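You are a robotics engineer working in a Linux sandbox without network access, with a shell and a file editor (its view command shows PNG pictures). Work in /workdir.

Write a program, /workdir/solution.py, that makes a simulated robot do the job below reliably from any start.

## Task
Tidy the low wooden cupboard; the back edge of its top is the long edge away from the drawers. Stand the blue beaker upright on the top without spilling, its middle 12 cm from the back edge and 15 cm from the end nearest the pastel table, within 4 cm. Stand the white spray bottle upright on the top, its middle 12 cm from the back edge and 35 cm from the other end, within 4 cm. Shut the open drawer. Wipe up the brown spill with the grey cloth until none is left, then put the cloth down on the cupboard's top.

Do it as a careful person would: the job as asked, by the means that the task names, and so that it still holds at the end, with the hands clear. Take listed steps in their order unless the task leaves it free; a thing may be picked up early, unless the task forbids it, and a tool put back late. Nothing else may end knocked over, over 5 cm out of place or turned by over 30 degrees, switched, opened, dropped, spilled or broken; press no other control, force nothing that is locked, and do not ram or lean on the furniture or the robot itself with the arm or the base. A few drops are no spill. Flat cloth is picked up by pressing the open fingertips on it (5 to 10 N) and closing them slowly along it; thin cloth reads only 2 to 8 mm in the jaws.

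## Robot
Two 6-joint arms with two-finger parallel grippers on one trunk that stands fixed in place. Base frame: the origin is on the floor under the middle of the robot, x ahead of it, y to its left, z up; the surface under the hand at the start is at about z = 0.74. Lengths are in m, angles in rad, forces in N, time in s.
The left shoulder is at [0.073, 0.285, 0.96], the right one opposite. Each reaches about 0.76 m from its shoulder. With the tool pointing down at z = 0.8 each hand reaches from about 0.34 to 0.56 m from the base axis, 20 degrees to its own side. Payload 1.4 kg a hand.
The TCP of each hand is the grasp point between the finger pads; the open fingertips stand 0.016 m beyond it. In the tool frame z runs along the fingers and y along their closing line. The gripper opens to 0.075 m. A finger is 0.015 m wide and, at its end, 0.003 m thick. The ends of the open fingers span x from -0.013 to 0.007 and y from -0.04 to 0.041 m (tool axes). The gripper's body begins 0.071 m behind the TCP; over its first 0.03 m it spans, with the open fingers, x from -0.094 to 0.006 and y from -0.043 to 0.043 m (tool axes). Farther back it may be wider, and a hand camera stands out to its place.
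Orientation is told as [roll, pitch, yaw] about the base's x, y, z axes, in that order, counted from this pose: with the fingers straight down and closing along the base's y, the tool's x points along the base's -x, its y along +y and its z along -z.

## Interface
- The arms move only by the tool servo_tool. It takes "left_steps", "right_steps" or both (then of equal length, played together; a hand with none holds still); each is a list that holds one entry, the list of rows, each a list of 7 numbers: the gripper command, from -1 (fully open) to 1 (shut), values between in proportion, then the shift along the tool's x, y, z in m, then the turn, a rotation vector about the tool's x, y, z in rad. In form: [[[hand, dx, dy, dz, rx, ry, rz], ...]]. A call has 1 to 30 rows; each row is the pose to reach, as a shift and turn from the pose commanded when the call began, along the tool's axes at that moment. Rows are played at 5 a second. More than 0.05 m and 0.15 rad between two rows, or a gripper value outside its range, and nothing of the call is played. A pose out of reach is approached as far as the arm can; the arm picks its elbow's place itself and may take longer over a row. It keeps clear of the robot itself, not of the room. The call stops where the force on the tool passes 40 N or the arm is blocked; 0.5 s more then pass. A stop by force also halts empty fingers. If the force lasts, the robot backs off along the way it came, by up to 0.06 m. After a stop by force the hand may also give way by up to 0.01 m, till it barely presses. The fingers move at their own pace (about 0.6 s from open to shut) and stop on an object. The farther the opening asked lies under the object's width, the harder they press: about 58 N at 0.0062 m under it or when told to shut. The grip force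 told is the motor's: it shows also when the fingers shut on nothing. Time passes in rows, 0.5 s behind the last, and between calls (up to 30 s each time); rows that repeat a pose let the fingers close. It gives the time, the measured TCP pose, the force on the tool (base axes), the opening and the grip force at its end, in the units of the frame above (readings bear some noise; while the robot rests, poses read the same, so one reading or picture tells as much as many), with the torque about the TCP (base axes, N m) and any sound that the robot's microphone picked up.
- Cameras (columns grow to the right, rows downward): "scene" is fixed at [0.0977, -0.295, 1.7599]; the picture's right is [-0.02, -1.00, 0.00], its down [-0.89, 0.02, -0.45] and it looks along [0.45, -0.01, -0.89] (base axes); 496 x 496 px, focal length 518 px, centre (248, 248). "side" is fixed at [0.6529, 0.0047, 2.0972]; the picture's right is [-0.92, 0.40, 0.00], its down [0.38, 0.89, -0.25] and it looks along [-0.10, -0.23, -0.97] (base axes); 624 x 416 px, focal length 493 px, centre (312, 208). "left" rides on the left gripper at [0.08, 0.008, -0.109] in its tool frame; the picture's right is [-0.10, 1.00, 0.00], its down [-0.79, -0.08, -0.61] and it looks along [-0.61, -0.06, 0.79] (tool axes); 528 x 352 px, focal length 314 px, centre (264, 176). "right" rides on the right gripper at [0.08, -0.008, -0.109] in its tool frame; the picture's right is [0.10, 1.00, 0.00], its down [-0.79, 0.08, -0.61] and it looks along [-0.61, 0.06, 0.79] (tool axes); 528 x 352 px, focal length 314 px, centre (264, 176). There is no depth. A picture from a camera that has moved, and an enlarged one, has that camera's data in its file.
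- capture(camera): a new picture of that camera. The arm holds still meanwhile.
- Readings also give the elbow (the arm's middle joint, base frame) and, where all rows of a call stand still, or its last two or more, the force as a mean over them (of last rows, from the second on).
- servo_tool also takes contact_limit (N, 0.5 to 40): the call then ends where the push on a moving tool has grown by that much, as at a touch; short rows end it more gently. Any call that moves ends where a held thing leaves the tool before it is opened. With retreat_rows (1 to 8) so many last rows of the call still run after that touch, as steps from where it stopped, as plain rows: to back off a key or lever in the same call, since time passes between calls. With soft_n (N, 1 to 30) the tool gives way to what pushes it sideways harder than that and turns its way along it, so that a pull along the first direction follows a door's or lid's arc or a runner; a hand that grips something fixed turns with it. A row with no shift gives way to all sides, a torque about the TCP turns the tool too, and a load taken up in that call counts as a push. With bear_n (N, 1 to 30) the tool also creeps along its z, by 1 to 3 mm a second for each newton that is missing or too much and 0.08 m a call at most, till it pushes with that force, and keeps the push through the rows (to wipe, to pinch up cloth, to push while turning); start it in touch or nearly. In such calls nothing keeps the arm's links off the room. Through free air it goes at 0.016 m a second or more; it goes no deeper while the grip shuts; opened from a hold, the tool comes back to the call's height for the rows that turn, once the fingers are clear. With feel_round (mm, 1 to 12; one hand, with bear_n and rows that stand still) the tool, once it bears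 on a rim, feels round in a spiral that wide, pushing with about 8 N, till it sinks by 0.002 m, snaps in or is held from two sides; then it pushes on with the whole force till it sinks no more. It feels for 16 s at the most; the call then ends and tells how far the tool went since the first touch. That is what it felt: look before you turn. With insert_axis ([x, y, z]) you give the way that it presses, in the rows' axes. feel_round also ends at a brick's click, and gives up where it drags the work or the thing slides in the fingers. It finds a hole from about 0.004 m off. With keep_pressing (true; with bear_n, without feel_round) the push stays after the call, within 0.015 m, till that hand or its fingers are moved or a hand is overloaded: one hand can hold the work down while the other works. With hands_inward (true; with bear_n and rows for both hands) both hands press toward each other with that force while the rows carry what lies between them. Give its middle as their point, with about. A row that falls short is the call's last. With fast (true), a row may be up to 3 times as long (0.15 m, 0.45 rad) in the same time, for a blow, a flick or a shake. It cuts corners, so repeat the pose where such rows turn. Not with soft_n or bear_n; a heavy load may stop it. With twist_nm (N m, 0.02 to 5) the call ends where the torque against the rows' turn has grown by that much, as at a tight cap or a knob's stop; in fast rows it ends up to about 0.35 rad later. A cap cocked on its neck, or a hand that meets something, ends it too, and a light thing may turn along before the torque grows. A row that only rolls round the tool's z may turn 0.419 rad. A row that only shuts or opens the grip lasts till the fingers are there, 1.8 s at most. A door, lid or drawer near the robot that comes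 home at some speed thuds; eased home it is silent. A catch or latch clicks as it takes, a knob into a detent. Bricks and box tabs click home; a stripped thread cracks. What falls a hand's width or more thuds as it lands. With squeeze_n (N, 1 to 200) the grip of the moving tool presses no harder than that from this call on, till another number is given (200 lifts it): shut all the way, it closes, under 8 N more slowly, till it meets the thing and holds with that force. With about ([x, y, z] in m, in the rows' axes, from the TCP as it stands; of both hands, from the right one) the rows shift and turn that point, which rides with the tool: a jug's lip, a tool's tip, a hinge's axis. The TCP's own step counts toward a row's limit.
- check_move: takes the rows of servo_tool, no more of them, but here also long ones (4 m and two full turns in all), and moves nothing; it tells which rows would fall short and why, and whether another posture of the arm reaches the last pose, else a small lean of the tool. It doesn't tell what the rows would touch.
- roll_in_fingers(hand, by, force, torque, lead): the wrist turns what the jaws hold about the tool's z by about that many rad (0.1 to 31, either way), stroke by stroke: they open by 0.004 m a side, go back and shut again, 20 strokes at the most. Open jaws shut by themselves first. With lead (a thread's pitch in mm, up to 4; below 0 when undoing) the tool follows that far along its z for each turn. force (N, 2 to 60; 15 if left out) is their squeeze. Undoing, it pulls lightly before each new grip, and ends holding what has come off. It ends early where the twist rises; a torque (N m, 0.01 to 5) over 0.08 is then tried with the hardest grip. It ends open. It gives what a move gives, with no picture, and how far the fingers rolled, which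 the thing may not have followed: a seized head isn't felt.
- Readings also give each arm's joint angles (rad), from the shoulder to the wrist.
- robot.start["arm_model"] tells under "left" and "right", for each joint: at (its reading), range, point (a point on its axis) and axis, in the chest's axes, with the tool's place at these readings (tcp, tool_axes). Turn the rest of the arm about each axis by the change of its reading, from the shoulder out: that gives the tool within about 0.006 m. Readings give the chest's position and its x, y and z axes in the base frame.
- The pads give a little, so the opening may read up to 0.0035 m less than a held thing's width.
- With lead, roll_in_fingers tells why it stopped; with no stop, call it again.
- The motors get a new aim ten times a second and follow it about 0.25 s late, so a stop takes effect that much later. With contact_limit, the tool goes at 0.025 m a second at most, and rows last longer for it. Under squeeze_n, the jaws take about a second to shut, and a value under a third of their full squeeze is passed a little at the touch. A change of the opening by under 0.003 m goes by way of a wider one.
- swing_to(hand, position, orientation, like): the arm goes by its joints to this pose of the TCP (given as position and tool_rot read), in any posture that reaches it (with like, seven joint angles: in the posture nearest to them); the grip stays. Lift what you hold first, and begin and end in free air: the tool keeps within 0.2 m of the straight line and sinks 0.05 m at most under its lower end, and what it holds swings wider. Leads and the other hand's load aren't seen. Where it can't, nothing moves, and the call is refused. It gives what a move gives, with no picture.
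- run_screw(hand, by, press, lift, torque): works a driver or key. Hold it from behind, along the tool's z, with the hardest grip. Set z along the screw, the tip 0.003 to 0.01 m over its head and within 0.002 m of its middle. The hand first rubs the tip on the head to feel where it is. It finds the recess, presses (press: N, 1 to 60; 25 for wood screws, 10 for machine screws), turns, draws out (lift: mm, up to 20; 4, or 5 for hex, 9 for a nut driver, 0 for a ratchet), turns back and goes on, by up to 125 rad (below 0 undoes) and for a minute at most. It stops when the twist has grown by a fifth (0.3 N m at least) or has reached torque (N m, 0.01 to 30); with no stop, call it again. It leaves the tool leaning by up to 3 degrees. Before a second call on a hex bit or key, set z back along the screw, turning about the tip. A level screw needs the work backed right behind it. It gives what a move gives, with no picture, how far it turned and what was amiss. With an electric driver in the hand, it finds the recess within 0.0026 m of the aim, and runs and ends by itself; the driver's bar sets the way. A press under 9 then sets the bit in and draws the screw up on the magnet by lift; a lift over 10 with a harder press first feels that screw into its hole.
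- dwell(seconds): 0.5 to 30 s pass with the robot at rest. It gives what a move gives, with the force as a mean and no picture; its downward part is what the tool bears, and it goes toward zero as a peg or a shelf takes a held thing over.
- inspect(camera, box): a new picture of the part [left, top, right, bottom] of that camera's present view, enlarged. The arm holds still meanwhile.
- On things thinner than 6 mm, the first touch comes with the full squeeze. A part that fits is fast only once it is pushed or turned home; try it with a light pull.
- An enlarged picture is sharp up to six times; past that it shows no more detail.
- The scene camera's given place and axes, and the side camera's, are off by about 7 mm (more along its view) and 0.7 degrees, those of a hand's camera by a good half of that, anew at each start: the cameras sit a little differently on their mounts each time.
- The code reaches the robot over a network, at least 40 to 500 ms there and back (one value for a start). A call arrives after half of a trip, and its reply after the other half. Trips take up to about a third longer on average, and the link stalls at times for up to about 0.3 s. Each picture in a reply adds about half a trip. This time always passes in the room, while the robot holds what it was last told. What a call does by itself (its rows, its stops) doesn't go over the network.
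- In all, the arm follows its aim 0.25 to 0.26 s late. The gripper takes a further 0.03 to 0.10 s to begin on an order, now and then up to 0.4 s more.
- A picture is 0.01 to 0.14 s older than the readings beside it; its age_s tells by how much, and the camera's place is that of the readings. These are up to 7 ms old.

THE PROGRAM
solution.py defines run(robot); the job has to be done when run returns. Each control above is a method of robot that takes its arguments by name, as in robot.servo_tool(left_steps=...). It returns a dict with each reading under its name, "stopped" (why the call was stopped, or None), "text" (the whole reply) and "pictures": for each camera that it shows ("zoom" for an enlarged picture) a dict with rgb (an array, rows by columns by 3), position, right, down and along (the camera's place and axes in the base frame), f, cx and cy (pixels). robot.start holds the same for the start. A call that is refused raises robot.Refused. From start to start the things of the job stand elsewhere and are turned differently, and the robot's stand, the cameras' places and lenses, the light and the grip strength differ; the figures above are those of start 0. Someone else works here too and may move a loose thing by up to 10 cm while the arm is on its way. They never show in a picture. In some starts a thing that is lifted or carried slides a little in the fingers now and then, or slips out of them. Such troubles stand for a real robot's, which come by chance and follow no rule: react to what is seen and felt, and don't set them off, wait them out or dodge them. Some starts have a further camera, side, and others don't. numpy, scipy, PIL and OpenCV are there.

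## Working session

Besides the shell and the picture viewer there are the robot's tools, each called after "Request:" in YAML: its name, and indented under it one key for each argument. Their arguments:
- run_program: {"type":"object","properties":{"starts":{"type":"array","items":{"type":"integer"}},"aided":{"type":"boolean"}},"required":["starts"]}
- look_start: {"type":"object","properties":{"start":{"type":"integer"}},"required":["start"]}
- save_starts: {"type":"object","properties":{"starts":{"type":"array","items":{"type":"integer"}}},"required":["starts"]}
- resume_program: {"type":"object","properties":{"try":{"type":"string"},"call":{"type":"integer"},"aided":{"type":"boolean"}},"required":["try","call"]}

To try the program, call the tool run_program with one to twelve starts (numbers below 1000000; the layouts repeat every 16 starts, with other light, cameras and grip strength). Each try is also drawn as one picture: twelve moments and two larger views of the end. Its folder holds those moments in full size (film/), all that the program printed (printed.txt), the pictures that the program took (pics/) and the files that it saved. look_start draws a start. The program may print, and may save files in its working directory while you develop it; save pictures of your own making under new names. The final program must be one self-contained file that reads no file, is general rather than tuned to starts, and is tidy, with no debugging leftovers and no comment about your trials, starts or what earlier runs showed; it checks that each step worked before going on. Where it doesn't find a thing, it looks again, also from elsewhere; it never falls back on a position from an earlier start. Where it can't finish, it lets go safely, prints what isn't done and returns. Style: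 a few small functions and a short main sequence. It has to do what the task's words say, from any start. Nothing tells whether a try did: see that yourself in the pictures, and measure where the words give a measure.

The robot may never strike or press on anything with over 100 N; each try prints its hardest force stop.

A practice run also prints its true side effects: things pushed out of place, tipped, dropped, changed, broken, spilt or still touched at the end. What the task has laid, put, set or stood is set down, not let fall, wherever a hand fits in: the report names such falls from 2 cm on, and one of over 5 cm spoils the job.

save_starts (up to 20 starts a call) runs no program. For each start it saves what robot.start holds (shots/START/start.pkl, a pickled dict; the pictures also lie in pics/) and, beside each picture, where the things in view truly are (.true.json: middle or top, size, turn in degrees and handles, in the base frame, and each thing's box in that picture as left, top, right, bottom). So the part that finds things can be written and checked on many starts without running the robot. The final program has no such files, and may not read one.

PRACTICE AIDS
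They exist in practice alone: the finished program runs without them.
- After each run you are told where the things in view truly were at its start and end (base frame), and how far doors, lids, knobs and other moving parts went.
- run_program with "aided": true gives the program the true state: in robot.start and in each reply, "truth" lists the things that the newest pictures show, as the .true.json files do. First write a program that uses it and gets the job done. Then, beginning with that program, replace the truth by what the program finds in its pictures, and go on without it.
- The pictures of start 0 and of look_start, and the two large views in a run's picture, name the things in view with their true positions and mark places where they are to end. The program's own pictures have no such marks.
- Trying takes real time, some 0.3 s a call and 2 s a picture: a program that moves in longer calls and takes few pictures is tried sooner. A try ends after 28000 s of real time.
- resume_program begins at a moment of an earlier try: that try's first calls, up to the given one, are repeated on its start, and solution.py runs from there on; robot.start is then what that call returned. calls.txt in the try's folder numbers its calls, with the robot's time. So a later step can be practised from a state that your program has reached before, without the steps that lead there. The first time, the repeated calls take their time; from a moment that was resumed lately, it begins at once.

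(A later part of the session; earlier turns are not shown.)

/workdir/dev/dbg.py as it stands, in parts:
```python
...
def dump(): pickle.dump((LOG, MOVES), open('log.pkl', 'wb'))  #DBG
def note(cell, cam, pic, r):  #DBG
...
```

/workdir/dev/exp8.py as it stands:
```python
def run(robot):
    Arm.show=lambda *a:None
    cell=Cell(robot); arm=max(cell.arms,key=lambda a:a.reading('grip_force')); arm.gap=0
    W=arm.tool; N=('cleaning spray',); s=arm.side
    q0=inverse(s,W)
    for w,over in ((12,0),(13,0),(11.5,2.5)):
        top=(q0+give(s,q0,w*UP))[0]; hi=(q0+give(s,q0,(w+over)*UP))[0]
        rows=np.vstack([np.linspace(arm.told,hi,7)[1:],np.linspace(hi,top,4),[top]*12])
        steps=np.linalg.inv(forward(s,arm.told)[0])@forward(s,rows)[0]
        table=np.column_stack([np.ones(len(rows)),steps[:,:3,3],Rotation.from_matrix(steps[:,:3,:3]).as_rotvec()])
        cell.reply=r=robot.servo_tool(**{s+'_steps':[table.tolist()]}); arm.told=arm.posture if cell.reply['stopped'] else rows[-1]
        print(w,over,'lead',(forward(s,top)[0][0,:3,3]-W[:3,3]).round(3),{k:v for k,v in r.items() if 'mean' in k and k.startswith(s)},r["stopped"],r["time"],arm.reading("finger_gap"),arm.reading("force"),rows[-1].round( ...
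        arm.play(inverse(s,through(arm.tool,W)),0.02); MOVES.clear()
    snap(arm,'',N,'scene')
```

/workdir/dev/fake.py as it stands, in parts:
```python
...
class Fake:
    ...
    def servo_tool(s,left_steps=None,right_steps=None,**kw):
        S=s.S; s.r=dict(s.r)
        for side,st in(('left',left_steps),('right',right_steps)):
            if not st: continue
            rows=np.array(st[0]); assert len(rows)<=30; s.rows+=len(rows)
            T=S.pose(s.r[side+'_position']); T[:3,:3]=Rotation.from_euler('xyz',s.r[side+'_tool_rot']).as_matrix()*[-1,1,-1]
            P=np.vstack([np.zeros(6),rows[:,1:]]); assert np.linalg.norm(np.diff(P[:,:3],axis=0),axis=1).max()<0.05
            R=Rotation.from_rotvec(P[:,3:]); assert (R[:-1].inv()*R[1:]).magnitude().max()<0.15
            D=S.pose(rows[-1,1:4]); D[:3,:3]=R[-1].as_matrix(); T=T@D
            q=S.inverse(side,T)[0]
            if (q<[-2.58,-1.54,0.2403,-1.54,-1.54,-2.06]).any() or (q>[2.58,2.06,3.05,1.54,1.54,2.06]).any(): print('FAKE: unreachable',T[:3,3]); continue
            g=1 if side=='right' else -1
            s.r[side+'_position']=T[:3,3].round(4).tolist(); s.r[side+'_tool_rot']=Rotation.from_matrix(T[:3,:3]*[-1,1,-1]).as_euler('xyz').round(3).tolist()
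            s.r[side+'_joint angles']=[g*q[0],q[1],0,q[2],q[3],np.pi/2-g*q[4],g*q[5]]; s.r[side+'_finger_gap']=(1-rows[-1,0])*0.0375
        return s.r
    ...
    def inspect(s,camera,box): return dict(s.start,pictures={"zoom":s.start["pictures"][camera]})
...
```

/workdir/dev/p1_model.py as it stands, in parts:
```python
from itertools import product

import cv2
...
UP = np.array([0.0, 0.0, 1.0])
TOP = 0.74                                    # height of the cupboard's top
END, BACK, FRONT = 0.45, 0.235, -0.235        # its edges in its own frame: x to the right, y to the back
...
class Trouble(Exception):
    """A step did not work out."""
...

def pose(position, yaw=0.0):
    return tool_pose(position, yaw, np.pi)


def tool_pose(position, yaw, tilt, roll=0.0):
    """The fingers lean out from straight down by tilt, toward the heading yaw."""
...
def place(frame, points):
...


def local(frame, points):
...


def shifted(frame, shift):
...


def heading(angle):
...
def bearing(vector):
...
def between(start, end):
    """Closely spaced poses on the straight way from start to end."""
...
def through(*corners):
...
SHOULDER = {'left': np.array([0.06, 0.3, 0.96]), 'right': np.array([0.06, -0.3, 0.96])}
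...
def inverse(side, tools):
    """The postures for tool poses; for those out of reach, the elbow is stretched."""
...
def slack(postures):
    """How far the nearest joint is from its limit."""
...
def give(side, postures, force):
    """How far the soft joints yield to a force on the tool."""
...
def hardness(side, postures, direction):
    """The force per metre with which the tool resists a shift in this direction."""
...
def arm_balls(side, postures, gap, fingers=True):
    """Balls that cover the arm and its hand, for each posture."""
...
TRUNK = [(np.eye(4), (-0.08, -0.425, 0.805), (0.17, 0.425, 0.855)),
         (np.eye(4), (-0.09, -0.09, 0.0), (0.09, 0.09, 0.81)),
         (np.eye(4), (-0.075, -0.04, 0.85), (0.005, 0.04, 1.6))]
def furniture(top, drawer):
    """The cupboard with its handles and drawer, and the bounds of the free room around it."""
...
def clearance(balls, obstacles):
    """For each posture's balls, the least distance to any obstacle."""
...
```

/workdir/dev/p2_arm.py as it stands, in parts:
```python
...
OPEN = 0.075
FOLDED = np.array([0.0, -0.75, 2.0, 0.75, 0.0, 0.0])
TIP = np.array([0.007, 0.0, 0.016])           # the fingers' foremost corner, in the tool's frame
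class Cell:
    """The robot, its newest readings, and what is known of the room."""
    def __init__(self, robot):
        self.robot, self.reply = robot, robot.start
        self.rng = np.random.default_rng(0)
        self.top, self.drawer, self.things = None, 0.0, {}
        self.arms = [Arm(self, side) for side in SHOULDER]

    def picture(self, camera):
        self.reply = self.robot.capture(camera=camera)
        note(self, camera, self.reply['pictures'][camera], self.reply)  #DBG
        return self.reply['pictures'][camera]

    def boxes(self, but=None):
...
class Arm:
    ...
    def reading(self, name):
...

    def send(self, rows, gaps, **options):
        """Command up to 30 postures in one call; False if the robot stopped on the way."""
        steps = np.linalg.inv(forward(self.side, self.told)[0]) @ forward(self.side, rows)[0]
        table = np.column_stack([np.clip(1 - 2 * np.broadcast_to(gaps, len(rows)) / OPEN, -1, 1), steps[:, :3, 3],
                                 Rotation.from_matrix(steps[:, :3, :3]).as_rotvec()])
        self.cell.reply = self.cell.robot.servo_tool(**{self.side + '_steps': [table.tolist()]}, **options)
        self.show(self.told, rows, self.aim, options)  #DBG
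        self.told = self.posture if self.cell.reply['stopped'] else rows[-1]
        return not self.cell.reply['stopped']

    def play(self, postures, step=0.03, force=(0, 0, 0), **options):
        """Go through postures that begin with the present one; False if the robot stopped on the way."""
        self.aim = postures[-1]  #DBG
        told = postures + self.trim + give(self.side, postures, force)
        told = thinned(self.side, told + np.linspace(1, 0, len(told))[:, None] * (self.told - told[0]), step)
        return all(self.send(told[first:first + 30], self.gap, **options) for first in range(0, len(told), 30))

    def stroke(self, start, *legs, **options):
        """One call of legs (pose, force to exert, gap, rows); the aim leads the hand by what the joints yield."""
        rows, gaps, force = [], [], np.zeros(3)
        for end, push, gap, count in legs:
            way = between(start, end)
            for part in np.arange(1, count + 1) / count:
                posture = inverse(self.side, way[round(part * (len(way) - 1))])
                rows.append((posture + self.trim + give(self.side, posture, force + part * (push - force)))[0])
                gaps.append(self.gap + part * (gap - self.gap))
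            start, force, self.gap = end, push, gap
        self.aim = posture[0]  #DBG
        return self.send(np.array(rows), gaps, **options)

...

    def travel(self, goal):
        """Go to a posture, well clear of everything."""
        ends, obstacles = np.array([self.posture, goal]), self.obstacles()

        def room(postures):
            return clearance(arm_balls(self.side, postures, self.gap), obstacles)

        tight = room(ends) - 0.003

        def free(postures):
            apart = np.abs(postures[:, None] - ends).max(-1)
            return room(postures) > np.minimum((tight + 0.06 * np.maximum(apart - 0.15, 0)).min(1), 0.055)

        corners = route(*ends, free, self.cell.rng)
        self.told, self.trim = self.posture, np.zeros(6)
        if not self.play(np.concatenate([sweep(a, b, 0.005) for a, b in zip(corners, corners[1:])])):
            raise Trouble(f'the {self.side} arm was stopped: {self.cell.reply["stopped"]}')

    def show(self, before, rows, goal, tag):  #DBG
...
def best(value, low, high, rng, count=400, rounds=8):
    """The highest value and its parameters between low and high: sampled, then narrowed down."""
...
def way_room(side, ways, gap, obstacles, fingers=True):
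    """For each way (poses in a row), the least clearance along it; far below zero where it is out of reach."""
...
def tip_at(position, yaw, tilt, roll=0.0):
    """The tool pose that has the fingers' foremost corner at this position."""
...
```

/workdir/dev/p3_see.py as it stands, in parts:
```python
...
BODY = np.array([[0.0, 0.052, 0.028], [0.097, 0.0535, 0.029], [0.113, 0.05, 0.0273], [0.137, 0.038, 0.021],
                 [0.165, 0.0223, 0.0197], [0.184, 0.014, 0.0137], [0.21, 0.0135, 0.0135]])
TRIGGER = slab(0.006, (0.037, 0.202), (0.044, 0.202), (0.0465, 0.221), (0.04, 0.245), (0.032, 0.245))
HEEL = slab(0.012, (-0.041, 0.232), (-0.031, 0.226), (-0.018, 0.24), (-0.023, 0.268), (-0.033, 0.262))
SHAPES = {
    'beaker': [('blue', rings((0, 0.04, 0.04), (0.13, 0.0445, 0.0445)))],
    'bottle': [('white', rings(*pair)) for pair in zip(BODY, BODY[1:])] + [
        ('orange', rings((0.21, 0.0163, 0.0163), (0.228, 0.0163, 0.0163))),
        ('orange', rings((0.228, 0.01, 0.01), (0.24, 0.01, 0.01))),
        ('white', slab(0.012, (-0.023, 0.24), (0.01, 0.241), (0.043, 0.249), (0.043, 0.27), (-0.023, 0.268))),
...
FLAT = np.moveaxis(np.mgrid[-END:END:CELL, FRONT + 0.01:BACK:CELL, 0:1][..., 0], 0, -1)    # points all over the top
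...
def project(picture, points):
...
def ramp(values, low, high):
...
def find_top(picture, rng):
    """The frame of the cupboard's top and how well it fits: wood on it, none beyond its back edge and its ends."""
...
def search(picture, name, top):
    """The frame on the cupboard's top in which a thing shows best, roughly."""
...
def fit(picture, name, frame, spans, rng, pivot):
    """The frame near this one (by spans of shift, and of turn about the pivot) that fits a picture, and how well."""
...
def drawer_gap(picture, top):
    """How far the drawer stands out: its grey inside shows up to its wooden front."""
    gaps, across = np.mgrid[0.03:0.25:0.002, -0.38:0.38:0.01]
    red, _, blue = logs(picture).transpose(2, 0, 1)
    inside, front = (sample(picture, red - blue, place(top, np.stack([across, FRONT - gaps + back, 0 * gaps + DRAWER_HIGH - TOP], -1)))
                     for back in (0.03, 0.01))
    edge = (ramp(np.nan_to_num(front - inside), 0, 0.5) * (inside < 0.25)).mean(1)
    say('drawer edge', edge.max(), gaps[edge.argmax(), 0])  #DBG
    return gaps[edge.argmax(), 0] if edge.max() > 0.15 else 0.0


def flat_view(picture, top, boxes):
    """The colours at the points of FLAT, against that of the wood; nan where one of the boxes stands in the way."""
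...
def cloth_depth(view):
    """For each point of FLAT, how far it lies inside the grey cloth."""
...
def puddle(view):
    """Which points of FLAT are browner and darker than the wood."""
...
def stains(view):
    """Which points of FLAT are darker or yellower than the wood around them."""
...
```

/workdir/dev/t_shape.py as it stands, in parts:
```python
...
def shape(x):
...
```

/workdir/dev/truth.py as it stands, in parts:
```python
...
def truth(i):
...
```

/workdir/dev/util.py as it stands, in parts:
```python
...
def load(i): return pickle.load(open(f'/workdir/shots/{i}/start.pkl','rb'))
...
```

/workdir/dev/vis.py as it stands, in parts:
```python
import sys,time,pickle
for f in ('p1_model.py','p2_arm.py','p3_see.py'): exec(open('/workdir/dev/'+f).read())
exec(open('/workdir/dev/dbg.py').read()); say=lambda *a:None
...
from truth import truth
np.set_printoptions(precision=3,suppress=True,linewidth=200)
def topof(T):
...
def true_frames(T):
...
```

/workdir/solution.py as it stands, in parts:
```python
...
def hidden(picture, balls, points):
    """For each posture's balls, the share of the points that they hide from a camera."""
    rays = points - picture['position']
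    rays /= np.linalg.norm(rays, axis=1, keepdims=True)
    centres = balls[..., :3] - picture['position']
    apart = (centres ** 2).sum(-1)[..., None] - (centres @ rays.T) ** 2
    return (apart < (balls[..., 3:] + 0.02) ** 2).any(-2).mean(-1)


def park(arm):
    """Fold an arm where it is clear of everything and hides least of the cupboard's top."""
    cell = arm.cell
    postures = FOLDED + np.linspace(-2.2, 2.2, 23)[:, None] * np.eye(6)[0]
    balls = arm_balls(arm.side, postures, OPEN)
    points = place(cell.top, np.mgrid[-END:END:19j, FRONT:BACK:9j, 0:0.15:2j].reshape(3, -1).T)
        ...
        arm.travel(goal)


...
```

View /workdir/dev/v.png

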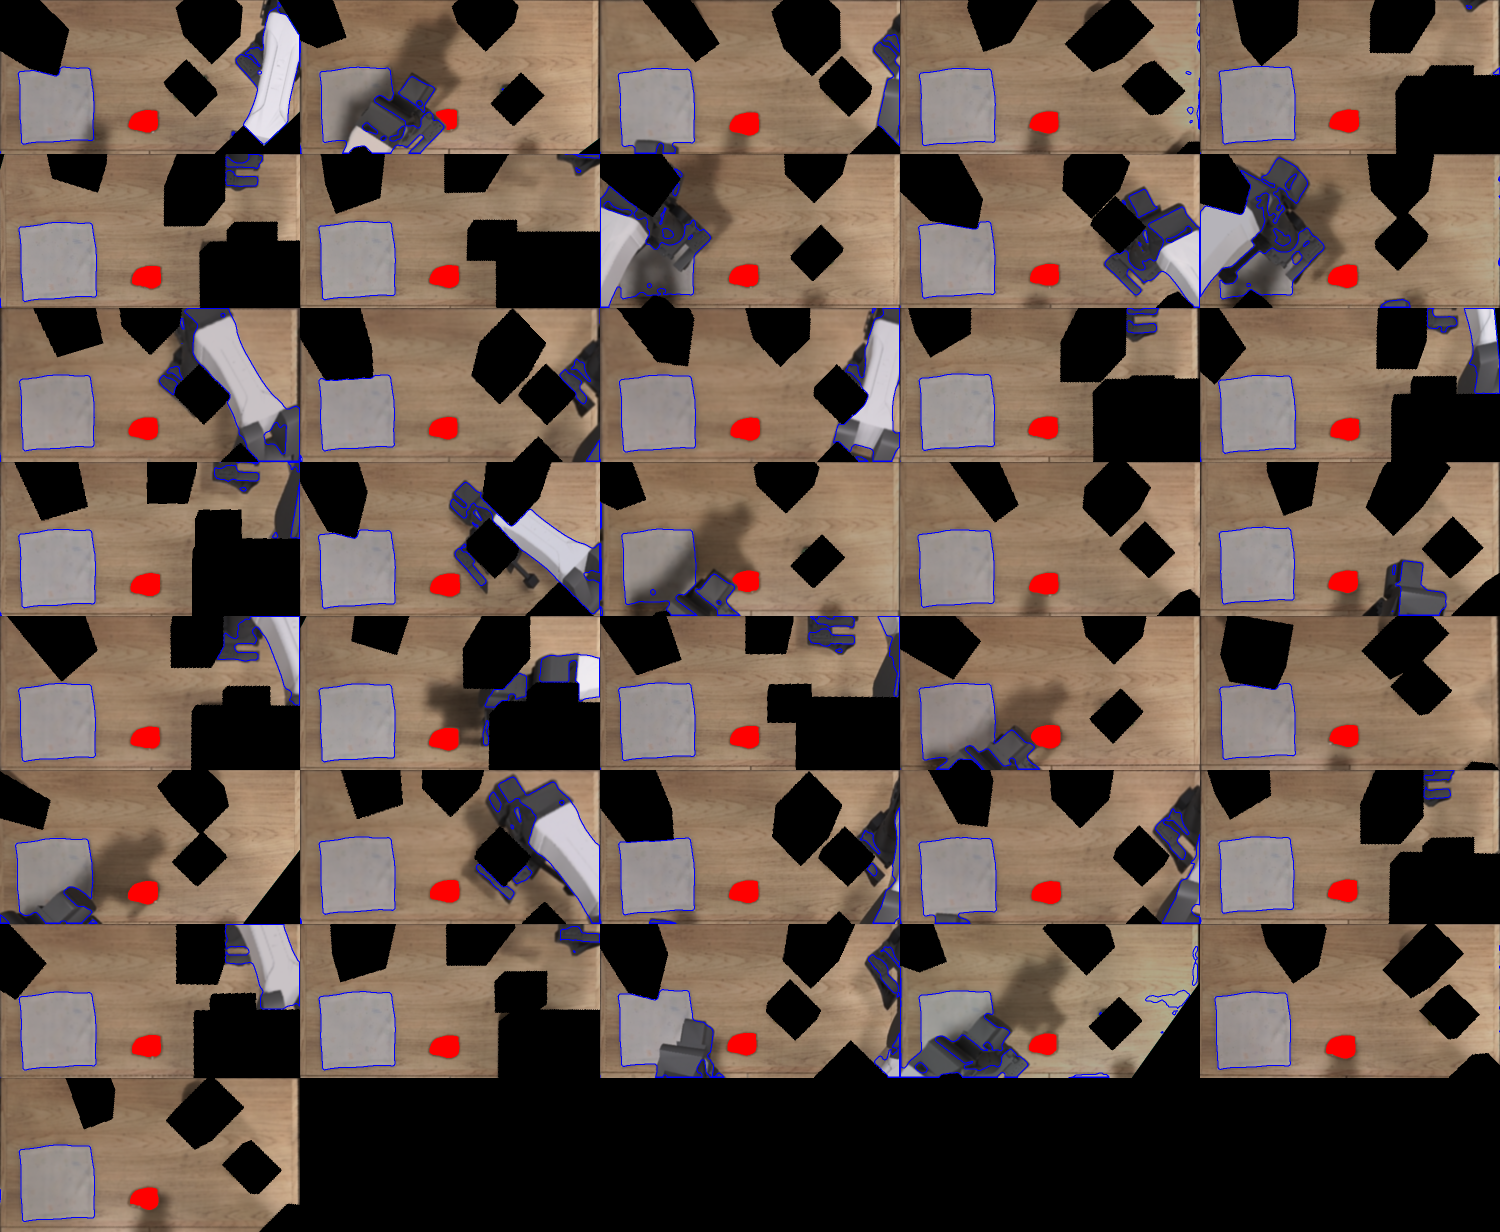

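```bash
cd /workdir/dev; cat > p4_look.py <<'EOF'


# ---------------------------------------------------------------- looking

LOOKOUT = np.array([0.0, -0.3, 1.7, 1.35, 0.0, 0.0])


def hidden(picture, balls, points):
    """For each posture's balls, the share of the points that they hide from a camera."""
    rays = points - picture['position']
    rays /= np.linalg.norm(rays, axis=1, keepdims=True)
    centres = balls[..., :3] - picture['position']
    apart = (centres ** 2).sum(-1)[..., None] - (centres @ rays.T) ** 2
    return (apart < (balls[..., 3:] + 0.02) ** 2).any(-2).mean(-1)


def park(arm):
    """Fold an arm where it is clear of everything and hides least of the cupboard's top."""
    cell = arm.cell
    postures = FOLDED + np.linspace(-2.2, 2.2, 23)[:, None] * np.eye(6)[0]
    balls = arm_balls(arm.side, postures, OPEN)
    points = place(cell.top, np.mgrid[-END:END:19j, FRONT:BACK:9j, 0:0.15:2j].reshape(3, -1).T)
    cost = hidden(cell.robot.start['pictures']['scene'], balls, points) + 0.004 * np.abs(postures[:, 0] - arm.posture[0])
    goal = postures[np.argmin(cost + (clearance(balls, arm.obstacles()) < 0.06))]
    if np.abs(goal - arm.posture).max() > 0.1:
        arm.travel(goal)


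def close_up(cell, points):
    """An enlarged picture of the part of the scene that shows these points."""
    picture = cell.robot.start['pictures']['scene']
    pixels, size = project(picture, points), picture['rgb'].shape[1::-1]
    box = [*np.clip(pixels.min(0), 0, np.subtract(size, 20)), *np.clip(pixels.max(0), 20, size)]
    reply = cell.robot.inspect(camera='scene', box=[int(edge) for edge in box])
    note(cell, 'zoom', reply['pictures']['zoom'], reply)  #DBG
    return reply['pictures']['zoom']


def views(cell):
    """Pictures of the cupboard's top from one place after another, each with the top's frame as seen from there."""
    yield cell.picture('scene'), cell.top
    if 'side' in cell.robot.start['pictures']:
        picture = cell.picture('side')
        yield picture, find_top(picture, cell.rng)[0]
    for arm, across in product(cell.arms, (-0.2, 0.2)):
        yaw = bearing(place(cell.top, (across, 0, 0)) - SHOULDER[arm.side])
        posture = LOOKOUT + yaw * np.eye(6)[0]
        if slack(posture) > 0 and clearance(arm_balls(arm.side, posture, OPEN), arm.obstacles()) > 0.05:
            arm.travel(posture)
            picture = cell.picture(arm.side)
            park(arm)
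            yield picture, shifted(cell.top, arm.offset)


def find(cell, name, finder):
    """What the finder makes out in the first view that shows it."""
    for picture, top in views(cell):
        found = finder(picture, top)
        if found is not None:
            return found
    raise Trouble(f'the {name} is not to be seen')


def spot(cell, name, picture, top):
    """Note and return a thing's frame, if the picture shows it standing on the top."""
    rough = search(picture, name, top)
    frame, match = fit(picture, name, rough, (0.015, 0.015, 0, 0, 0, 0.3), cell.rng, rough[:3, 3])
    say('spot', name, round(match, 2), local(top, frame[:3, 3]))  #DBG
    if match > 0.14:
        cell.things[name] = cell.top @ np.linalg.inv(top) @ frame
        return cell.things[name]


def survey(cell, picture):
    """Note where the cupboard, its drawer and the things on it are; whether the cupboard showed well."""
    cell.top, match = find_top(picture, cell.rng)
    cell.drawer = drawer_gap(picture, cell.top) or cell.drawer
    for name in SHAPES:
        spot(cell, name, picture, cell.top)
    return match > 0.15


def sight(arm, name, frame, span):
    """A thing's frame as this arm reads places: shifted to where the hand's camera shows it."""
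    pivot = frame[:3, 3] + GRASPS[name].height * UP
    seen, match = fit(arm.cell.picture(arm.side), name, frame, (span, span, span, 0.12, 0.12, 0.2), arm.cell.rng, pivot)
    shift = place(seen, local(frame, pivot)) - pivot
    say('sight', name, round(match, 2), shift, np.degrees(Rotation.from_matrix(seen[:3, :3] @ frame[:3, :3].T).as_rotvec()).round(1))  #DBG
    if match < 0.18:
        raise Trouble(f'the {name} is not where it was')
    return shifted(frame, shift)
EOF
cat > p5_steps.py <<'EOF'


# ---------------------------------------------------------------- standing the beaker and the bottle

def rim_pinch(frame, yaw, tilt, wall, _):
    """Tool poses that pinch the beaker's left or right wall at the rim, how good they are, and the gap to expect."""
    depth = np.minimum(0.024, 0.05 / np.tan(tilt))
    tip = np.column_stack([0.031 * tilt - 0.018, np.copysign(0.043, wall), 0.13 - depth, np.ones(len(yaw))])
    tips = (pose(frame[:3, 3], yaw) @ tip[..., None])[:, :3, 0]
    return tip_at(tips, yaw, tilt), -0.02 * (tilt - 0.45) ** 2, np.full(len(yaw), 0.014)


def shoulder_grip(frame, yaw, tilt, depth, height):
    """Level tool poses that grip the bottle under its head, how good they are, and the gap to expect."""
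    turn = yaw - bearing(frame[:3, 0])
    long, wide = (np.interp(height, BODY[:, 0], BODY[:, k]) for k in (1, 2))
    half = np.hypot(long * np.sin(turn), wide * np.cos(turn))
    tangent = np.abs((long ** 2 - wide ** 2) * np.sin(turn) * np.cos(turn)) / half
    tools = tip_at(frame[:3, 3] + depth[:, None] * heading(yaw) + height[:, None] * UP, yaw, tilt)
    x, y, z = (place(np.linalg.inv(tools) @ frame, np.vstack([TRIGGER, HEEL])) - TIP).transpose(2, 0, 1)
    head = np.max([half[:, None] - np.abs(y), z, (1.05 * z - x - 0.015) / 1.45], 0).min(1)
    margins = np.minimum([OPEN / 2 - half, depth - tangent, head], 0.014)
    quality = 2 * margins.min(0) + margins.mean(0) - 0.01 * np.sin(turn) ** 2 - 0.1 * (tilt - 1.62) ** 2
    return tools, quality, 2 * half


Grasp = namedtuple('Grasp', 'poses low high height weight goal')
GRASPS = {'beaker': Grasp(rim_pinch, (0.1, -1, 0), (1.35, 1, 0), 0.12, 4.5, (END - 0.15, BACK - 0.12, 0)),
          'bottle': Grasp(shoulder_grip, (1.45, 0.006, 0.135), (1.8, 0.02, 0.166), 0.16, 10.0, (0.35 - END, BACK - 0.12, 0))}
Carry = namedtuple('Carry', 'value arm choice gap way')
LIFT = 0.025


def backed(name, tools, distance=0.07):
    """The tool poses drawn back from a thing: up out of the beaker, level from the bottle."""
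    return shifted(tools, distance * (UP if name == 'beaker' else -tools[..., :3, 2]))


def detour(cell, name, shift):
    """The shift half way along a carry that keeps a thing clear of the others."""
    for bow in (0, 0.04, -0.04, 0.08, -0.08):
        half = shift / 2 + bow * cell.top[:3, 1]
        line = cell.things[name][:3, 3] + np.vstack([np.linspace(0 * half, half, 8), np.linspace(half, shift, 8)])
        if clearance(np.column_stack([line + LIFT * UP, np.full(16, 0.055)]), cell.boxes(name)) > 0:
            return half
    return shift / 2


def plan_carry(arm, name, frame, like=None):
    """The best way to look at a thing, take it, carry it to its goal and leave it."""
    cell, grasp, side, start = arm.cell, GRASPS[name], arm.side, frame[:3, 3]
    shift = place(cell.top, grasp.goal) - cell.things[name][:3, 3]
    half, obstacles = detour(cell, name, shift), arm.obstacles(name)
    first, last = bearing(start - SHOULDER[side]), bearing(start + shift - SHOULDER[side])

    def ways(p):
        take, quality, gap = grasp.poses(frame, first + p[:, 0], *p[:, 3:].T)
        turn, short = last + p[:, 1] - first - p[:, 0], p[:, 2:3] * heading(last)
        over, leave = (pose(start + by - part * short, part * turn) @ shifted(take, -start) for by, part in ((half, 0.5), (shift, 1)))
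        near = backed(name, take)
        lifted = shifted(np.array([take, over, leave]), LIFT * UP)
        return np.stack([shifted(near, -0.06 * near[:, :3, 2]), near, take, *lifted, leave, backed(name, leave)], 1), quality, gap

    def value(p):
        way, quality, _ = ways(p)
        postures = inverse(side, way[:, 3:6])
        loaded = slack(postures + give(side, postures, (grasp.weight + 1) * UP)).reshape(len(p), -1).min(1)
        elbow = postures[:, 2].reshape(len(p), -1).min(1)
        return (np.minimum(way_room(side, way, OPEN, obstacles), 0.03) + quality - 0.3 * np.maximum(0.03 - loaded, 0)
                - 0.15 * np.maximum(0.85 - elbow, 0) ** 2 - 0.01 * (p[:, :2] ** 2).sum(1) - 20 * p[:, 2] ** 2)

    low, high = np.array([(-0.9, -0.9, 0, *grasp.low), (0.9, 0.9, 0.015, *grasp.high)])
    if like is not None:
        low, high = np.clip([like - 0.2 * (high - low), like + 0.2 * (high - low)], low, high)
    worth, choice = best(value, low, high, cell.rng, 250, 10)
    way, _, gap = ways(choice[None])
    say('plan', name, side, round(worth, 4), choice, 'gap', gap, 'room', way_room(side, way, OPEN, obstacles), 'elbow', inverse(side, way)[:, 2].round(2))  #DBG
    return Carry(worth, arm, choice, gap[0], way[0])


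def feasible(*plans):
    plan = max(plans, key=lambda each: each.value)
    if plan.value < -0.3:
        raise Trouble('out of reach')
    return plan


def approach(cell, name):
    """Bring the better hand close to a thing, guided by its camera; the plan from there on."""
    seen = cell.things[name]
    plan = feasible(*(plan_carry(arm, name, shifted(seen, arm.offset)) for arm in cell.arms))
    arm = plan.arm
    arm.travel(inverse(arm.side, plan.way[0])[0], OPEN)
    frame = sight(arm, name, shifted(seen, arm.offset), 0.055)
    arm.offset = frame[:3, 3] - seen[:3, 3]
    plan = feasible(plan_carry(arm, name, frame, plan.choice))
    arm.settle(plan.way[1])
    spot(cell, name, cell.picture('scene'), cell.top)
    if np.linalg.norm(cell.things[name][:3, 3] - seen[:3, 3]) > 0.015:
        arm.offset = np.zeros(3)
        raise Trouble(f'the {name} has been moved')
    cell.things[name], frame = seen, sight(arm, name, frame, 0.025)
    arm.offset = frame[:3, 3] - seen[:3, 3]
    return feasible(plan_carry(arm, name, frame, plan.choice))


def stand(cell, name):
    """Carry a thing low over the top to its goal; lifting, carrying and lowering are one call."""
    plan = approach(cell, name)
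    arm, (_, near, take, lifted, over, there, leave, _) = plan.arm, plan.way
    bear, held = GRASPS[name].weight * UP, None
    arm.settle(near)
    try:
        arm.settle(take, step=0.012)
        cell.picture(arm.side)  #DBG
        if abs(arm.grip(0) - plan.gap) > 0.013:
            raise Trouble(f'the {name} is not in the fingers')
        held = np.linalg.inv(arm.tool) @ cell.things[name]
        arm.stroke(take, (lifted, bear, 6), (over, bear, 8), (there, bear, 8), (leave, 0 * UP, 8))
        cell.picture(arm.side)  #DBG
    finally:
        if held is not None:
            cell.things[name] = arm.tool @ held
        arm.relax()
        arm.grip(OPEN)
        arm.move(backed(name, arm.tool), step=0.012)


def stands(cell, name):
    frame = find(cell, name, partial(spot, cell, name))
    say('OFF', name, local(cell.top, frame[:3, 3]) - GRASPS[name].goal)  #DBG
    return np.linalg.norm(local(cell.top, frame[:3, 3]) - GRASPS[name].goal) < 0.027


# ---------------------------------------------------------------- shutting the drawer

Push = namedtuple('Push', 'value arm way')


def plan_push(arm):
    """The best way for the shut fingers to push the drawer's front home."""
    cell, side, inward = arm.cell, arm.side, arm.cell.top[:3, 1]
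    top, gaps = shifted(cell.top, arm.offset / 2), cell.drawer * np.array([1, 1, 0.5, 0]) + [0.06, 0, 0, 0]

    def ways(p):
        tools = []
        for gap in gaps:
            yaw, tilt, roll = (p[:, 5:] + gap / gaps[0] * (p[:, 2:5] - p[:, 5:])).T
            tip = place(top, np.column_stack([p[:, 0], np.full(len(p), FRONT - gap), p[:, 1] - TOP]))
            tool = tool_pose(tip, bearing(inward) + yaw, tilt, roll)
            tools.append(shifted(tool, -TIP[2] * tool[:, :3, 2]))
        return np.stack(tools, 1)

    def value(p):
        way = ways(p)
        room = np.min([way_room(side, way[:, k:k + 1], 0, TRUNK + furniture(top, min(gap, cell.drawer)), fingers=False)
                       for k, gap in enumerate(gaps)], 0)
        postures = inverse(side, way[:, 1:])
        loaded = slack(postures + give(side, postures, 22 * inward))
        flaws = (0.1 * np.maximum(0.8 - postures[:, 2], 0) ** 2 + 0.2 * np.maximum(-loaded, 0)
                 + 0.2 * np.maximum(0.1 - slack(postures), 0) + 0.2 * np.maximum(0.6 - way[:, 1:, :3, 2] @ inward, 0).ravel() ** 2
                 + 0.03 * ramp(hardness(side, postures, inward), 400, 1500))
        return (np.minimum(room, 0.03) - flaws.reshape(len(p), -1).max(1) - 0.15 * (p[:, 1] - 0.44)
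                - 0.01 * ((p[:, 2:5] - p[:, 5:]) ** 2).sum(1))

    worth, choice = best(value, (-0.36, 0.42, *(-1.2, 0.3, -2.5) * 2), (0.36, 0.46, *(1.2, 1.5, 2.5) * 2), cell.rng, 400, 12)
    q = inverse(side, ways(choice[None])); say('plan push', side, round(worth, 4), choice, 'hard', hardness(side, q, inward).round(), 'elbow', q[:, 2].round(2), 'slack', slack(q).round(2))  #DBG
    return Push(worth, arm, ways(choice[None])[0])


def shut_drawer(cell):
    plan = feasible(*map(plan_push, cell.arms))
    arm, inward = plan.arm, cell.top[:3, 1]
    arm.travel(inverse(arm.side, plan.way[0])[0], 0)
    arm.settle(plan.way[0])
    try:
        cell.latched = arm.press(through(*plan.way, shifted(plan.way[-1], 0.04 * inward)), inward, 28)
    finally:
        arm.relax()
        arm.move(plan.way[1], plan.way[0]) if (arm.tool - plan.way[1])[:3, 3] @ inward > 0 else arm.move(plan.way[0])
    cell.pushed = True


def drawer_is_shut(cell):
    if cell.pushed:
        cell.drawer = drawer_gap(cell.picture('scene'), cell.top) or (0 if cell.latched else 0.02)
    else:
        cell.drawer = find(cell, 'open drawer', drawer_gap)
    return not cell.drawer


# ---------------------------------------------------------------- wiping

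Wipe = namedtuple('Wipe', 'value arm pinch rub')


def see_cloth(cell, picture, top):
    """The points of the top that lie well inside the cloth, if the picture shows it."""
    depth = cloth_depth(flat_view(picture, top, cell.boxes() + TRUNK[:1]))
    say('cloth', depth.max(), FLAT[np.unravel_index(depth.argmax(), depth.shape)])  #DBG
    if depth.max() > 0.035:
        return FLAT[np.unravel_index(depth.argmax(), depth.shape)], depth.max()


def see_spill(cell, picture, top):
    """Which points of FLAT the spill covers, if the picture shows it."""
    count, labels, sizes, _ = cv2.connectedComponentsWithStats(np.uint8(puddle(flat_view(picture, top, cell.boxes() + TRUNK[:1]))))
    if count > 1:
        return labels == 1 + sizes[1:, cv2.CC_STAT_AREA].argmax()


def plan_wipe(arm, middle, radius, corners):
    """The best tool poses to pinch the cloth near its middle and to rub with it between the corners."""
    cell, side = arm.cell, arm.side
    cloth, corners = place(cell.top, middle) + arm.offset, place(cell.top, corners) + arm.offset
    obstacles = arm.obstacles()

    def ways(p):
        pinch = tip_at(cloth + p[:, :1] * heading(p[:, 1]), bearing(cloth - SHOULDER[side]) + p[:, 2], p[:, 3])
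        rubs = [tip_at(corner, bearing(corners.mean(0) - SHOULDER[side]) + p[:, 4], p[:, 5]) for corner in corners]
        return np.stack([pinch, *rubs], 1)

    def value(p):
        way = np.concatenate([shifted(ways(p), 0.02 * UP), shifted(ways(p)[:, :1], 0.07 * UP)], 1)
        postures = inverse(side, ways(p))
        loaded = slack(postures + give(side, postures, -9 * UP)).reshape(len(p), -1).min(1)
        elbow = postures[:, 2].reshape(len(p), -1).min(1)
        return (np.minimum(way_room(side, way, OPEN, obstacles), 0.015) - 0.05 * np.maximum(0.9 - elbow, 0) ** 2
                - 0.3 * np.maximum(0.03 - loaded, 0) - 0.01 * ((p[:, 2:] - (0, 0.15, 0, 0.15)) ** 2).sum(1) - p[:, 0] ** 2)

    worth, choice = best(value, (0, -4, -1, 0, -1, 0), (max(radius - 0.055, 0), 4, 1, 1.1, 1, 1), cell.rng, 250)
    say('plan wipe', side, round(worth, 4), choice)  #DBG
    pinch, rub = ways(choice[None])[0, :2]
    return Wipe(worth, arm, pinch, rub)


def touch_down(arm, tool, force):
    """Go down onto the top near this pose and press on it; the pose reached."""
    arm.settle(shifted(tool, 0.035 * UP), 0.006)
    arm.press(between(shifted(tool, 0.035 * UP), shifted(tool, -0.05 * UP)), -UP, force)
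    return shifted(tool, (arm.tool - tool)[2, 3] * UP)


def pinch_cloth(arm, tool):
    """Press the open fingertips on the cloth and close them slowly along it; the pose in which they did."""
    tool = touch_down(arm, tool, 3)
    arm.stroke(tool, (tool, -8 * UP, 4), (tool, -8 * UP, 19), (tool, -8 * UP, 3), (tool, 0 * UP, 3), force=-4 * UP,
               gaps=np.interp(np.arange(29), (6, 22), (OPEN, 0)))
    if arm.grip(0) < 0.0015:
        raise Trouble('the cloth is not in the fingers')
    return tool


def raster(corners):
    """Points that zigzag over the rectangle of these corners, first one way and then the other."""
    points = []
    for first, second, third, fourth in (corners, corners[[2, 1, 0, 3]]):
        lanes = int(np.linalg.norm(fourth - first) / 0.025) + 2
        for lane, ends in enumerate(zip(np.linspace(first, fourth, lanes), np.linspace(second, third, lanes))):
            points += ends[::-1] if lane % 2 else ends
    return np.array(points)


def wipe(cell):
    """Rub the cloth over all that is left of the spill, and put it back."""
    (left, front, _), (right, back, _) = cell.stains.min(0) - 0.02, cell.stains.max(0) + 0.02
    corners = np.array([(left, front, 0), (right, front, 0), (right, back, 0), (left, back, 0)])
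    middle, radius = find(cell, 'cloth', partial(see_cloth, cell))
    plan = feasible(*(plan_wipe(arm, middle, radius, corners) for arm in cell.arms))
    arm, rest = plan.arm, plan.pinch
    arm.travel(inverse(arm.side, shifted(rest, 0.07 * UP))[0], OPEN)
    try:
        rest = pinch_cloth(arm, plan.pinch)
        arm.move(shifted(rest, 0.05 * UP), shifted(plan.rub, 0.05 * UP))
        rub = touch_down(arm, plan.rub, 0)
        cell.picture('scene')  #DBG
        for point in raster(corners):
            arm.rub(shifted(rub, cell.top[:3, :3] @ (point - corners[0])), 5)
        cell.picture('scene')  #DBG
        arm.move(shifted(arm.tool, 0.05 * UP), shifted(rest, 0.05 * UP))
        arm.settle(shifted(rest, 0.012 * UP), 0.006, 0.01)
    finally:
        arm.relax()
        arm.grip(OPEN)
        arm.move(shifted(arm.tool, 0.07 * UP))


def is_clean(cell):
    """Whether nothing is left where the spill was, and the cloth lies on the top."""
    if cell.spill is None:
        cell.spill = find(cell, 'spill', partial(see_spill, cell))
        cell.stains = FLAT[cell.spill]
        return False
    area = cv2.dilate(np.uint8(cell.spill), np.ones((21, 21))) > 0
    view = flat_view(close_up(cell, place(cell.top, FLAT[cv2.dilate(np.uint8(area), np.ones((61, 61))) > 0])), cell.top, [])
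    cell.stains = FLAT[stains(view) & area]
    say('stains', len(cell.stains), cell.stains.mean(0) if len(cell.stains) else '')  #DBG
    return not len(cell.stains) and bool(find(cell, 'cloth', partial(see_cloth, cell)))


# ---------------------------------------------------------------- the job

STEPS = (('stand the blue beaker at its place', partial(stands, name='beaker'), partial(stand, name='beaker')),
         ('stand the spray bottle at its place', partial(stands, name='bottle'), partial(stand, name='bottle')),
         ('shut the drawer', drawer_is_shut, shut_drawer),
         ('wipe up the spill and put the cloth down', is_clean, wipe))


def achieve(cell, done, act, tries=5):
    """Act until a look with both arms out of the way shows the step done."""
    for left in range(tries, -1, -1):
        try:
            for arm in cell.arms:
                park(arm)
            if done(cell):
                return True
            if left:
                act(cell)
        except (Trouble, cell.robot.Refused) as trouble:
            print('Trouble:', trouble)
            say('TROUBLE', trouble)  #DBG
    return False


def run(robot):
    cell = Cell(robot)
    survey(cell, robot.start['pictures']['scene'])
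    if not achieve(cell, lambda _: survey(cell, cell.picture('scene')), lambda _: None, 1):
        print('Not done: the whole job, as the cupboard is not to be seen')
        return
    for title, done, act in STEPS:
        say('STEP', title)  #DBG
        if not achieve(cell, done, act):
            print('Not done:', title)
        dump()  #DBG
EOF
python - <<'EOF'
s=open('p1_model.py').read()
s=s.replace('from itertools import product\n','from collections import namedtuple\nfrom functools import partial\nfrom itertools import product\n')
open('p1_model.py','w').write(s)
s=open('p3_see.py').read()
s=s.replace("return gaps[edge.argmax(), 0] if edge.max() > 0.15 else 0.0","if edge.max() > 0.15:\n        return gaps[edge.argmax(), 0]")
s=s.replace('"""How far the drawer stands out: its grey inside shows up to its wooden front."""','"""How far the drawer stands out, if its grey inside shows behind its wooden front."""')
open('p3_see.py','w').write(s)
s=open('p2_arm.py').read()
a=s.index("    def stroke(self"); b=s.index("    def travel(self")
s=s[:a]+'''    def stroke(self, start, *legs, force=np.zeros(3), gaps=None):
        """One call of legs (pose, force to exert, rows); the aim leads the hand by what the joints yield."""
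        rows = []
        for end, push, count in legs:
            way = between(start, end)
            for part in np.arange(1, count + 1) / count:
                posture = inverse(self.side, way[round(part * (len(way) - 1))])
                rows.append((posture + self.trim + give(self.side, posture, force + part * (push - force)))[0])
            start, force = end, push
        self.aim = posture[0]  #DBG
        return self.send(np.array(rows), self.gap if gaps is None else gaps)

    def move(self, *corners, step=0.02):
        if not self.play(inverse(self.side, through(self.tool, *corners)), step):
            raise Trouble(f'the {self.side} arm was stopped: {self.cell.reply["stopped"]}')

    def settle(self, target, within=0.003, step=0.02):
        """Move to a pose, and make up for how far the joints stay behind."""
        for attempt in range(4):
            if np.linalg.norm(self.tool[:3, 3] - target[:3, 3]) > within:
                self.trim += 0.8 * bool(attempt) * (inverse(self.side, target)[0] - self.posture)
                self.move(target, step=step)

    def relax(self):
        """Stop pushing."""
        self.play(inverse(self.side, between(self.tool, self.tool)))

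    def press(self, way, direction, limit):
        """Follow a way, pushing harder where held up, until the force passes the limit; True if a catch clicks first."""
        depth, force = way[:, :3, 3] @ direction, 0
        while force <= limit:
            before = self.tool[:3, 3] @ direction
            aim = way[min(np.searchsorted(depth, before + 0.012), len(way) - 1)]
            self.play(inverse(self.side, between(self.tool, aim)), 0.008, force * direction)
            if 'click' in str(self.cell.reply.get('heard')):
                return True
            if self.tool[:3, 3] @ direction - before < 0.004:
                force += 3
        return False

    def rub(self, target, force):
        """Slide to a pose, pressing down."""
        along = (target - self.tool)[:3, 3] * (1, 1, 0)
        self.play(inverse(self.side, between(self.tool, target)), 0.02, force * (0.4 * along / np.linalg.norm(along) - UP))

    def grip(self, gap):
        self.gap = gap
        self.send([self.told], gap)
        return self.reading('finger_gap')

'''+s[b:]
s=s.replace('''    def travel(self, goal):
        """Go to a posture, well clear of everything."""
''','''    def travel(self, goal, gap=OPEN):
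        """Go to a posture, well clear of everything."""
        self.gap = gap
''')
s=s.replace("        self.top, self.drawer, self.things = None, 0.0, {}\n","        self.top, self.things = None, {}\n        self.drawer, self.pushed, self.latched = 0.0, False, False\n        self.spill = self.stains = None\n")
s=s.replace("def send(self, rows, gaps, **options):","def send(self, rows, gaps):").replace("[table.tolist()]}, **options)","[table.tolist()]})").replace("self.show(self.told, rows, self.aim, options)","self.show(self.told, rows, self.aim, '')")
s=s.replace("step=0.03, force=(0, 0, 0), **options):","step=0.03, force=(0, 0, 0)):").replace("self.gap, **options) for first","self.gap) for first")
open('p2_arm.py','w').write(s)
EOF
cat > build.sh <<'EOF'
cd /workdir/dev
cat p1_model.py p2_arm.py p3_see.py p4_look.py p5_steps.py > full.py
if [ "$1" = final ]; then grep -v '#DBG' full.py | cat -s > /dev/null; python - <<'PY'
import re
s=''.join(l for l in open('full.py') if '#DBG' not in l)
s=re.sub(r'\n{4,}','\n\n\n',s)
open('../solution.py','w').write(s)
PY
else cat full.py dbg.py $1 > ../solution.py; fi
EOF
bash build.sh
cat > t_plan.py <<'EOF'
import sys,time,os
exec(open('full.py').read()); exec(open('dbg.py').read())
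from truth import truth
from util import load
src=open('vis.py').read(); exec(src[src.index('np.set_print'):])
say=lambda *a:print('  ',*a) if (a[0].startswith('plan') and not any(isinstance(x,float) and x<-0.3 for x in a)) else None
class R: pass
what=sys.argv[1]
for i in map(int,sys.argv[2:]):
    r=R(); r.start=dict(load(i)); T=truth(i)
    for side,g in (('left',-1),('right',1)):
        q=FOLDED; r.start[side+'_joint angles']=[-1.2,q[1],0,q[2],q[3],np.pi/2,0]
    cell=Cell(r); cell.top=topof(T); cell.things=true_frames(T); cell.drawer=0.1; print(i); t=time.time()
    for n in GRASPS:
        if n in what: [plan_carry(a,n,cell.things[n]) for a in cell.arms]
        cell.things[n]=shifted(cell.things[n],place(cell.top,GRASPS[n].goal)-cell.things[n][:3,3])
    if 'push' in what: [plan_push(a) for a in cell.arms]
    if 'wipe' in what: [plan_wipe(a,np.array([-.278,-.085,0]),0.11,np.array([(-.08,-.185,0),(.045,-.185,0),(.045,-.075,0),(-.08,-.075,0)])) for a in cell.arms]
    print('   t',round(time.time()-t,1))
EOF
export OMP_NUM_THREADS=1 OPENBLAS_NUM_THREADS=1; (python t_plan.py beaker,bottle $(seq 0 7) > a.txt 2>&1 &  python t_plan.py beaker,bottle $(seq 8 15) > b.txt 2>&1; wait); cat a.txt b.txt
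```

```text
0
   plan beaker right 0.03 [-0.001 -0.001  0.     0.45   0.381  0.   ] gap [0.014] room [0.107] elbow [1.16 1.2  1.41 1.35 1.45 1.51 1.57 1.38]
   plan bottle right 0.0593 [0.098 0.306 0.001 1.645 0.016 0.161] gap [0.049] room [0.038] elbow [1.93 1.6  1.09 1.1  1.61 1.93 1.92 2.22]
   t 6.3
1
   plan beaker left 0.0152 [-0.    -0.208  0.007  1.247 -0.818  0.   ] gap [0.014] room [0.034] elbow [1.64 1.3  1.37 1.35 1.18 0.79 0.81 0.68]
   plan bottle left 0.0656 [ 0.073 -0.334  0.001  1.526  0.013  0.135] gap [0.043] room [0.043] elbow [2.53 2.27 1.93 1.93 2.19 2.22 2.22 2.49]
   t 6.4
2
   plan beaker right 0.03 [ 0.001 -0.001  0.     0.45  -0.524  0.   ] gap [0.014] room [0.107] elbow [1.21 1.26 1.46 1.4  1.47 1.49 1.55 1.36]
   plan bottle right 0.0716 [-0.18   0.002  0.     1.601  0.017  0.136] gap [0.042] room [0.03] elbow [1.85 1.52 0.97 0.99 1.34 1.6  1.59 1.98]
   t 8.0
3
   plan beaker right 0.03 [-0.002 -0.001  0.     0.45  -0.562  0.   ] gap [0.014] room [0.107] elbow [1.   1.04 1.27 1.21 1.4  1.49 1.55 1.36]
   plan bottle right 0.0695 [-0.041  0.032  0.     1.678  0.02   0.156] gap [0.043] room [0.03] elbow [1.79 1.43 0.81 0.83 1.28 1.6  1.58 1.97]
   t 7.3
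4
   plan beaker right 0.03 [ 0.001  0.     0.     0.451 -1.     0.   ] gap [0.014] room [0.077] elbow [1.79 1.88 2.07 2.01 2.14 2.18 2.24 2.05]
   plan bottle right 0.0505 [-0.023 -0.498  0.     1.535  0.014  0.157] gap [0.053] room [0.064] elbow [2.61 2.35 2.02 2.01 2.26 2.42 2.43 2.63]
   t 6.1
5
   plan beaker right 0.03 [ 0.001  0.     0.     0.451 -1.     0.   ] gap [0.014] room [0.077] elbow [1.97 2.07 2.27 2.21 2.25 2.18 2.24 2.05]
   plan bottle right 0.0566 [0.423 0.141 0.002 1.451 0.02  0.135] gap [0.043] room [0.053] elbow [2.29 2.08 1.78 1.78 2.17 2.5  2.5  2.78]
   t 7.2
6
   plan beaker right 0.03 [ 0.001  0.     0.     0.451 -1.     0.   ] gap [0.014] room [0.077] elbow [1.49 1.55 1.73 1.68 2.04 2.18 2.24 2.05]
   plan bottle right 0.0623 [ 0.896 -0.007  0.     1.49   0.02   0.156] gap [0.04] room [0.053] elbow [1.5  1.42 1.24 1.22 2.06 2.51 2.52 2.8 ]
   t 6.5
7
   plan beaker left 0.0152 [-0.004  0.212  0.007  1.25   0.34   0.   ] gap [0.014] room [0.05] elbow [1.29 0.77 0.88 0.86 0.87 0.79 0.81 0.69]
   plan bottle left 0.0655 [-0.761  0.026  0.002  1.539  0.02   0.155] gap [0.04] room [0.061] elbow [2.17 2.07 1.91 1.9  2.19 2.26 2.26 2.57]
   t 6.8
8
   plan beaker right 0.0299 [-0.025  0.004  0.     0.512 -0.812  0.   ] gap [0.014] room [0.108] elbow [0.63 0.58 0.94 0.85 1.16 1.3  1.36 1.15]
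   plan bottle right 0.0643 [0.043 0.064 0.002 1.713 0.015 0.165] gap [0.041] room [0.03] elbow [1.74 1.37 0.69 0.71 1.29 1.61 1.6  1.97]
   t 6.9
9
   plan beaker left 0.0155 [-0.003 -0.206  0.007  1.243 -0.698  0.   ] gap [0.014] room [0.036] elbow [1.7  1.38 1.45 1.43 1.19 0.79 0.81 0.68]
   plan bottle left 0.0604 [0.877 0.594 0.002 1.575 0.02  0.135] gap [0.044] room [0.036] elbow [1.97 1.91 1.78 1.79 2.05 2.09 2.08 2.29]
   t 5.8
10
   plan beaker right 0.0281 [0.097 0.007 0.    0.748 0.714 0.   ] gap [0.014] room [0.067] elbow [0.91 0.61 0.91 0.84 1.42 1.63 1.67 1.52]
   plan bottle right 0.0552 [-0.628 -0.025  0.     1.641  0.015  0.16 ] gap [0.049] room [0.044] elbow [1.51 1.26 0.8  0.81 1.54 1.92 1.92 2.25]
   t 6.8
11
   plan beaker right 0.03 [-0.001 -0.     0.     0.451 -0.795  0.   ] gap [0.014] room [0.092] elbow [1.45 1.51 1.69 1.64 1.44 1.13 1.2  0.95]
   plan bottle right 0.0674 [0.634 0.027 0.002 1.614 0.02  0.141] gap [0.043] room [0.032] elbow [1.52 1.28 0.83 0.84 1.58 1.9  1.89 2.23]
   t 8.0
12
   plan beaker right 0.0299 [ 0.033 -0.005  0.     0.524  0.498  0.   ] gap [0.014] room [0.108] elbow [0.64 0.57 0.94 0.85 1.16 1.27 1.33 1.12]
   plan bottle right 0.0672 [-0.652 -0.176  0.     1.628  0.019  0.144] gap [0.042] room [0.031] elbow [1.5  1.27 0.83 0.85 1.5  1.88 1.87 2.2 ]
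   t 6.7
13
   plan beaker right 0.03 [ 0.001  0.     0.     0.451 -1.     0.   ] gap [0.014] room [0.077] elbow [1.97 2.08 2.27 2.21 2.26 2.18 2.24 2.05]
   plan bottle right 0.0503 [ 0.542 -0.697  0.001  1.561  0.019  0.152] gap [0.047] room [0.055] elbow [1.86 1.63 1.28 1.28 2.08 2.31 2.3  2.45]
   t 6.6
14
   plan beaker right 0.03 [ 0.001  0.     0.     0.451 -1.     0.   ] gap [0.014] room [0.077] elbow [1.9  2.   2.19 2.13 2.19 2.18 2.24 2.05]
   plan bottle right 0.0509 [-0.01  -0.673  0.     1.569  0.014  0.158] gap [0.051] room [0.06] elbow [2.08 1.77 1.32 1.32 1.97 2.33 2.33 2.48]
   t 7.1
15
   plan beaker right 0.03 [ 0.001  0.     0.     0.451 -1.     0.   ] gap [0.014] room [0.077] elbow [1.54 1.61 1.79 1.73 2.06 2.18 2.24 2.05]
   plan bottle right 0.0624 [0.875 0.013 0.    1.482 0.018 0.154] gap [0.04] room [0.068] elbow [1.62 1.55 1.38 1.36 2.1  2.51 2.52 2.81]
   t 6.9
```

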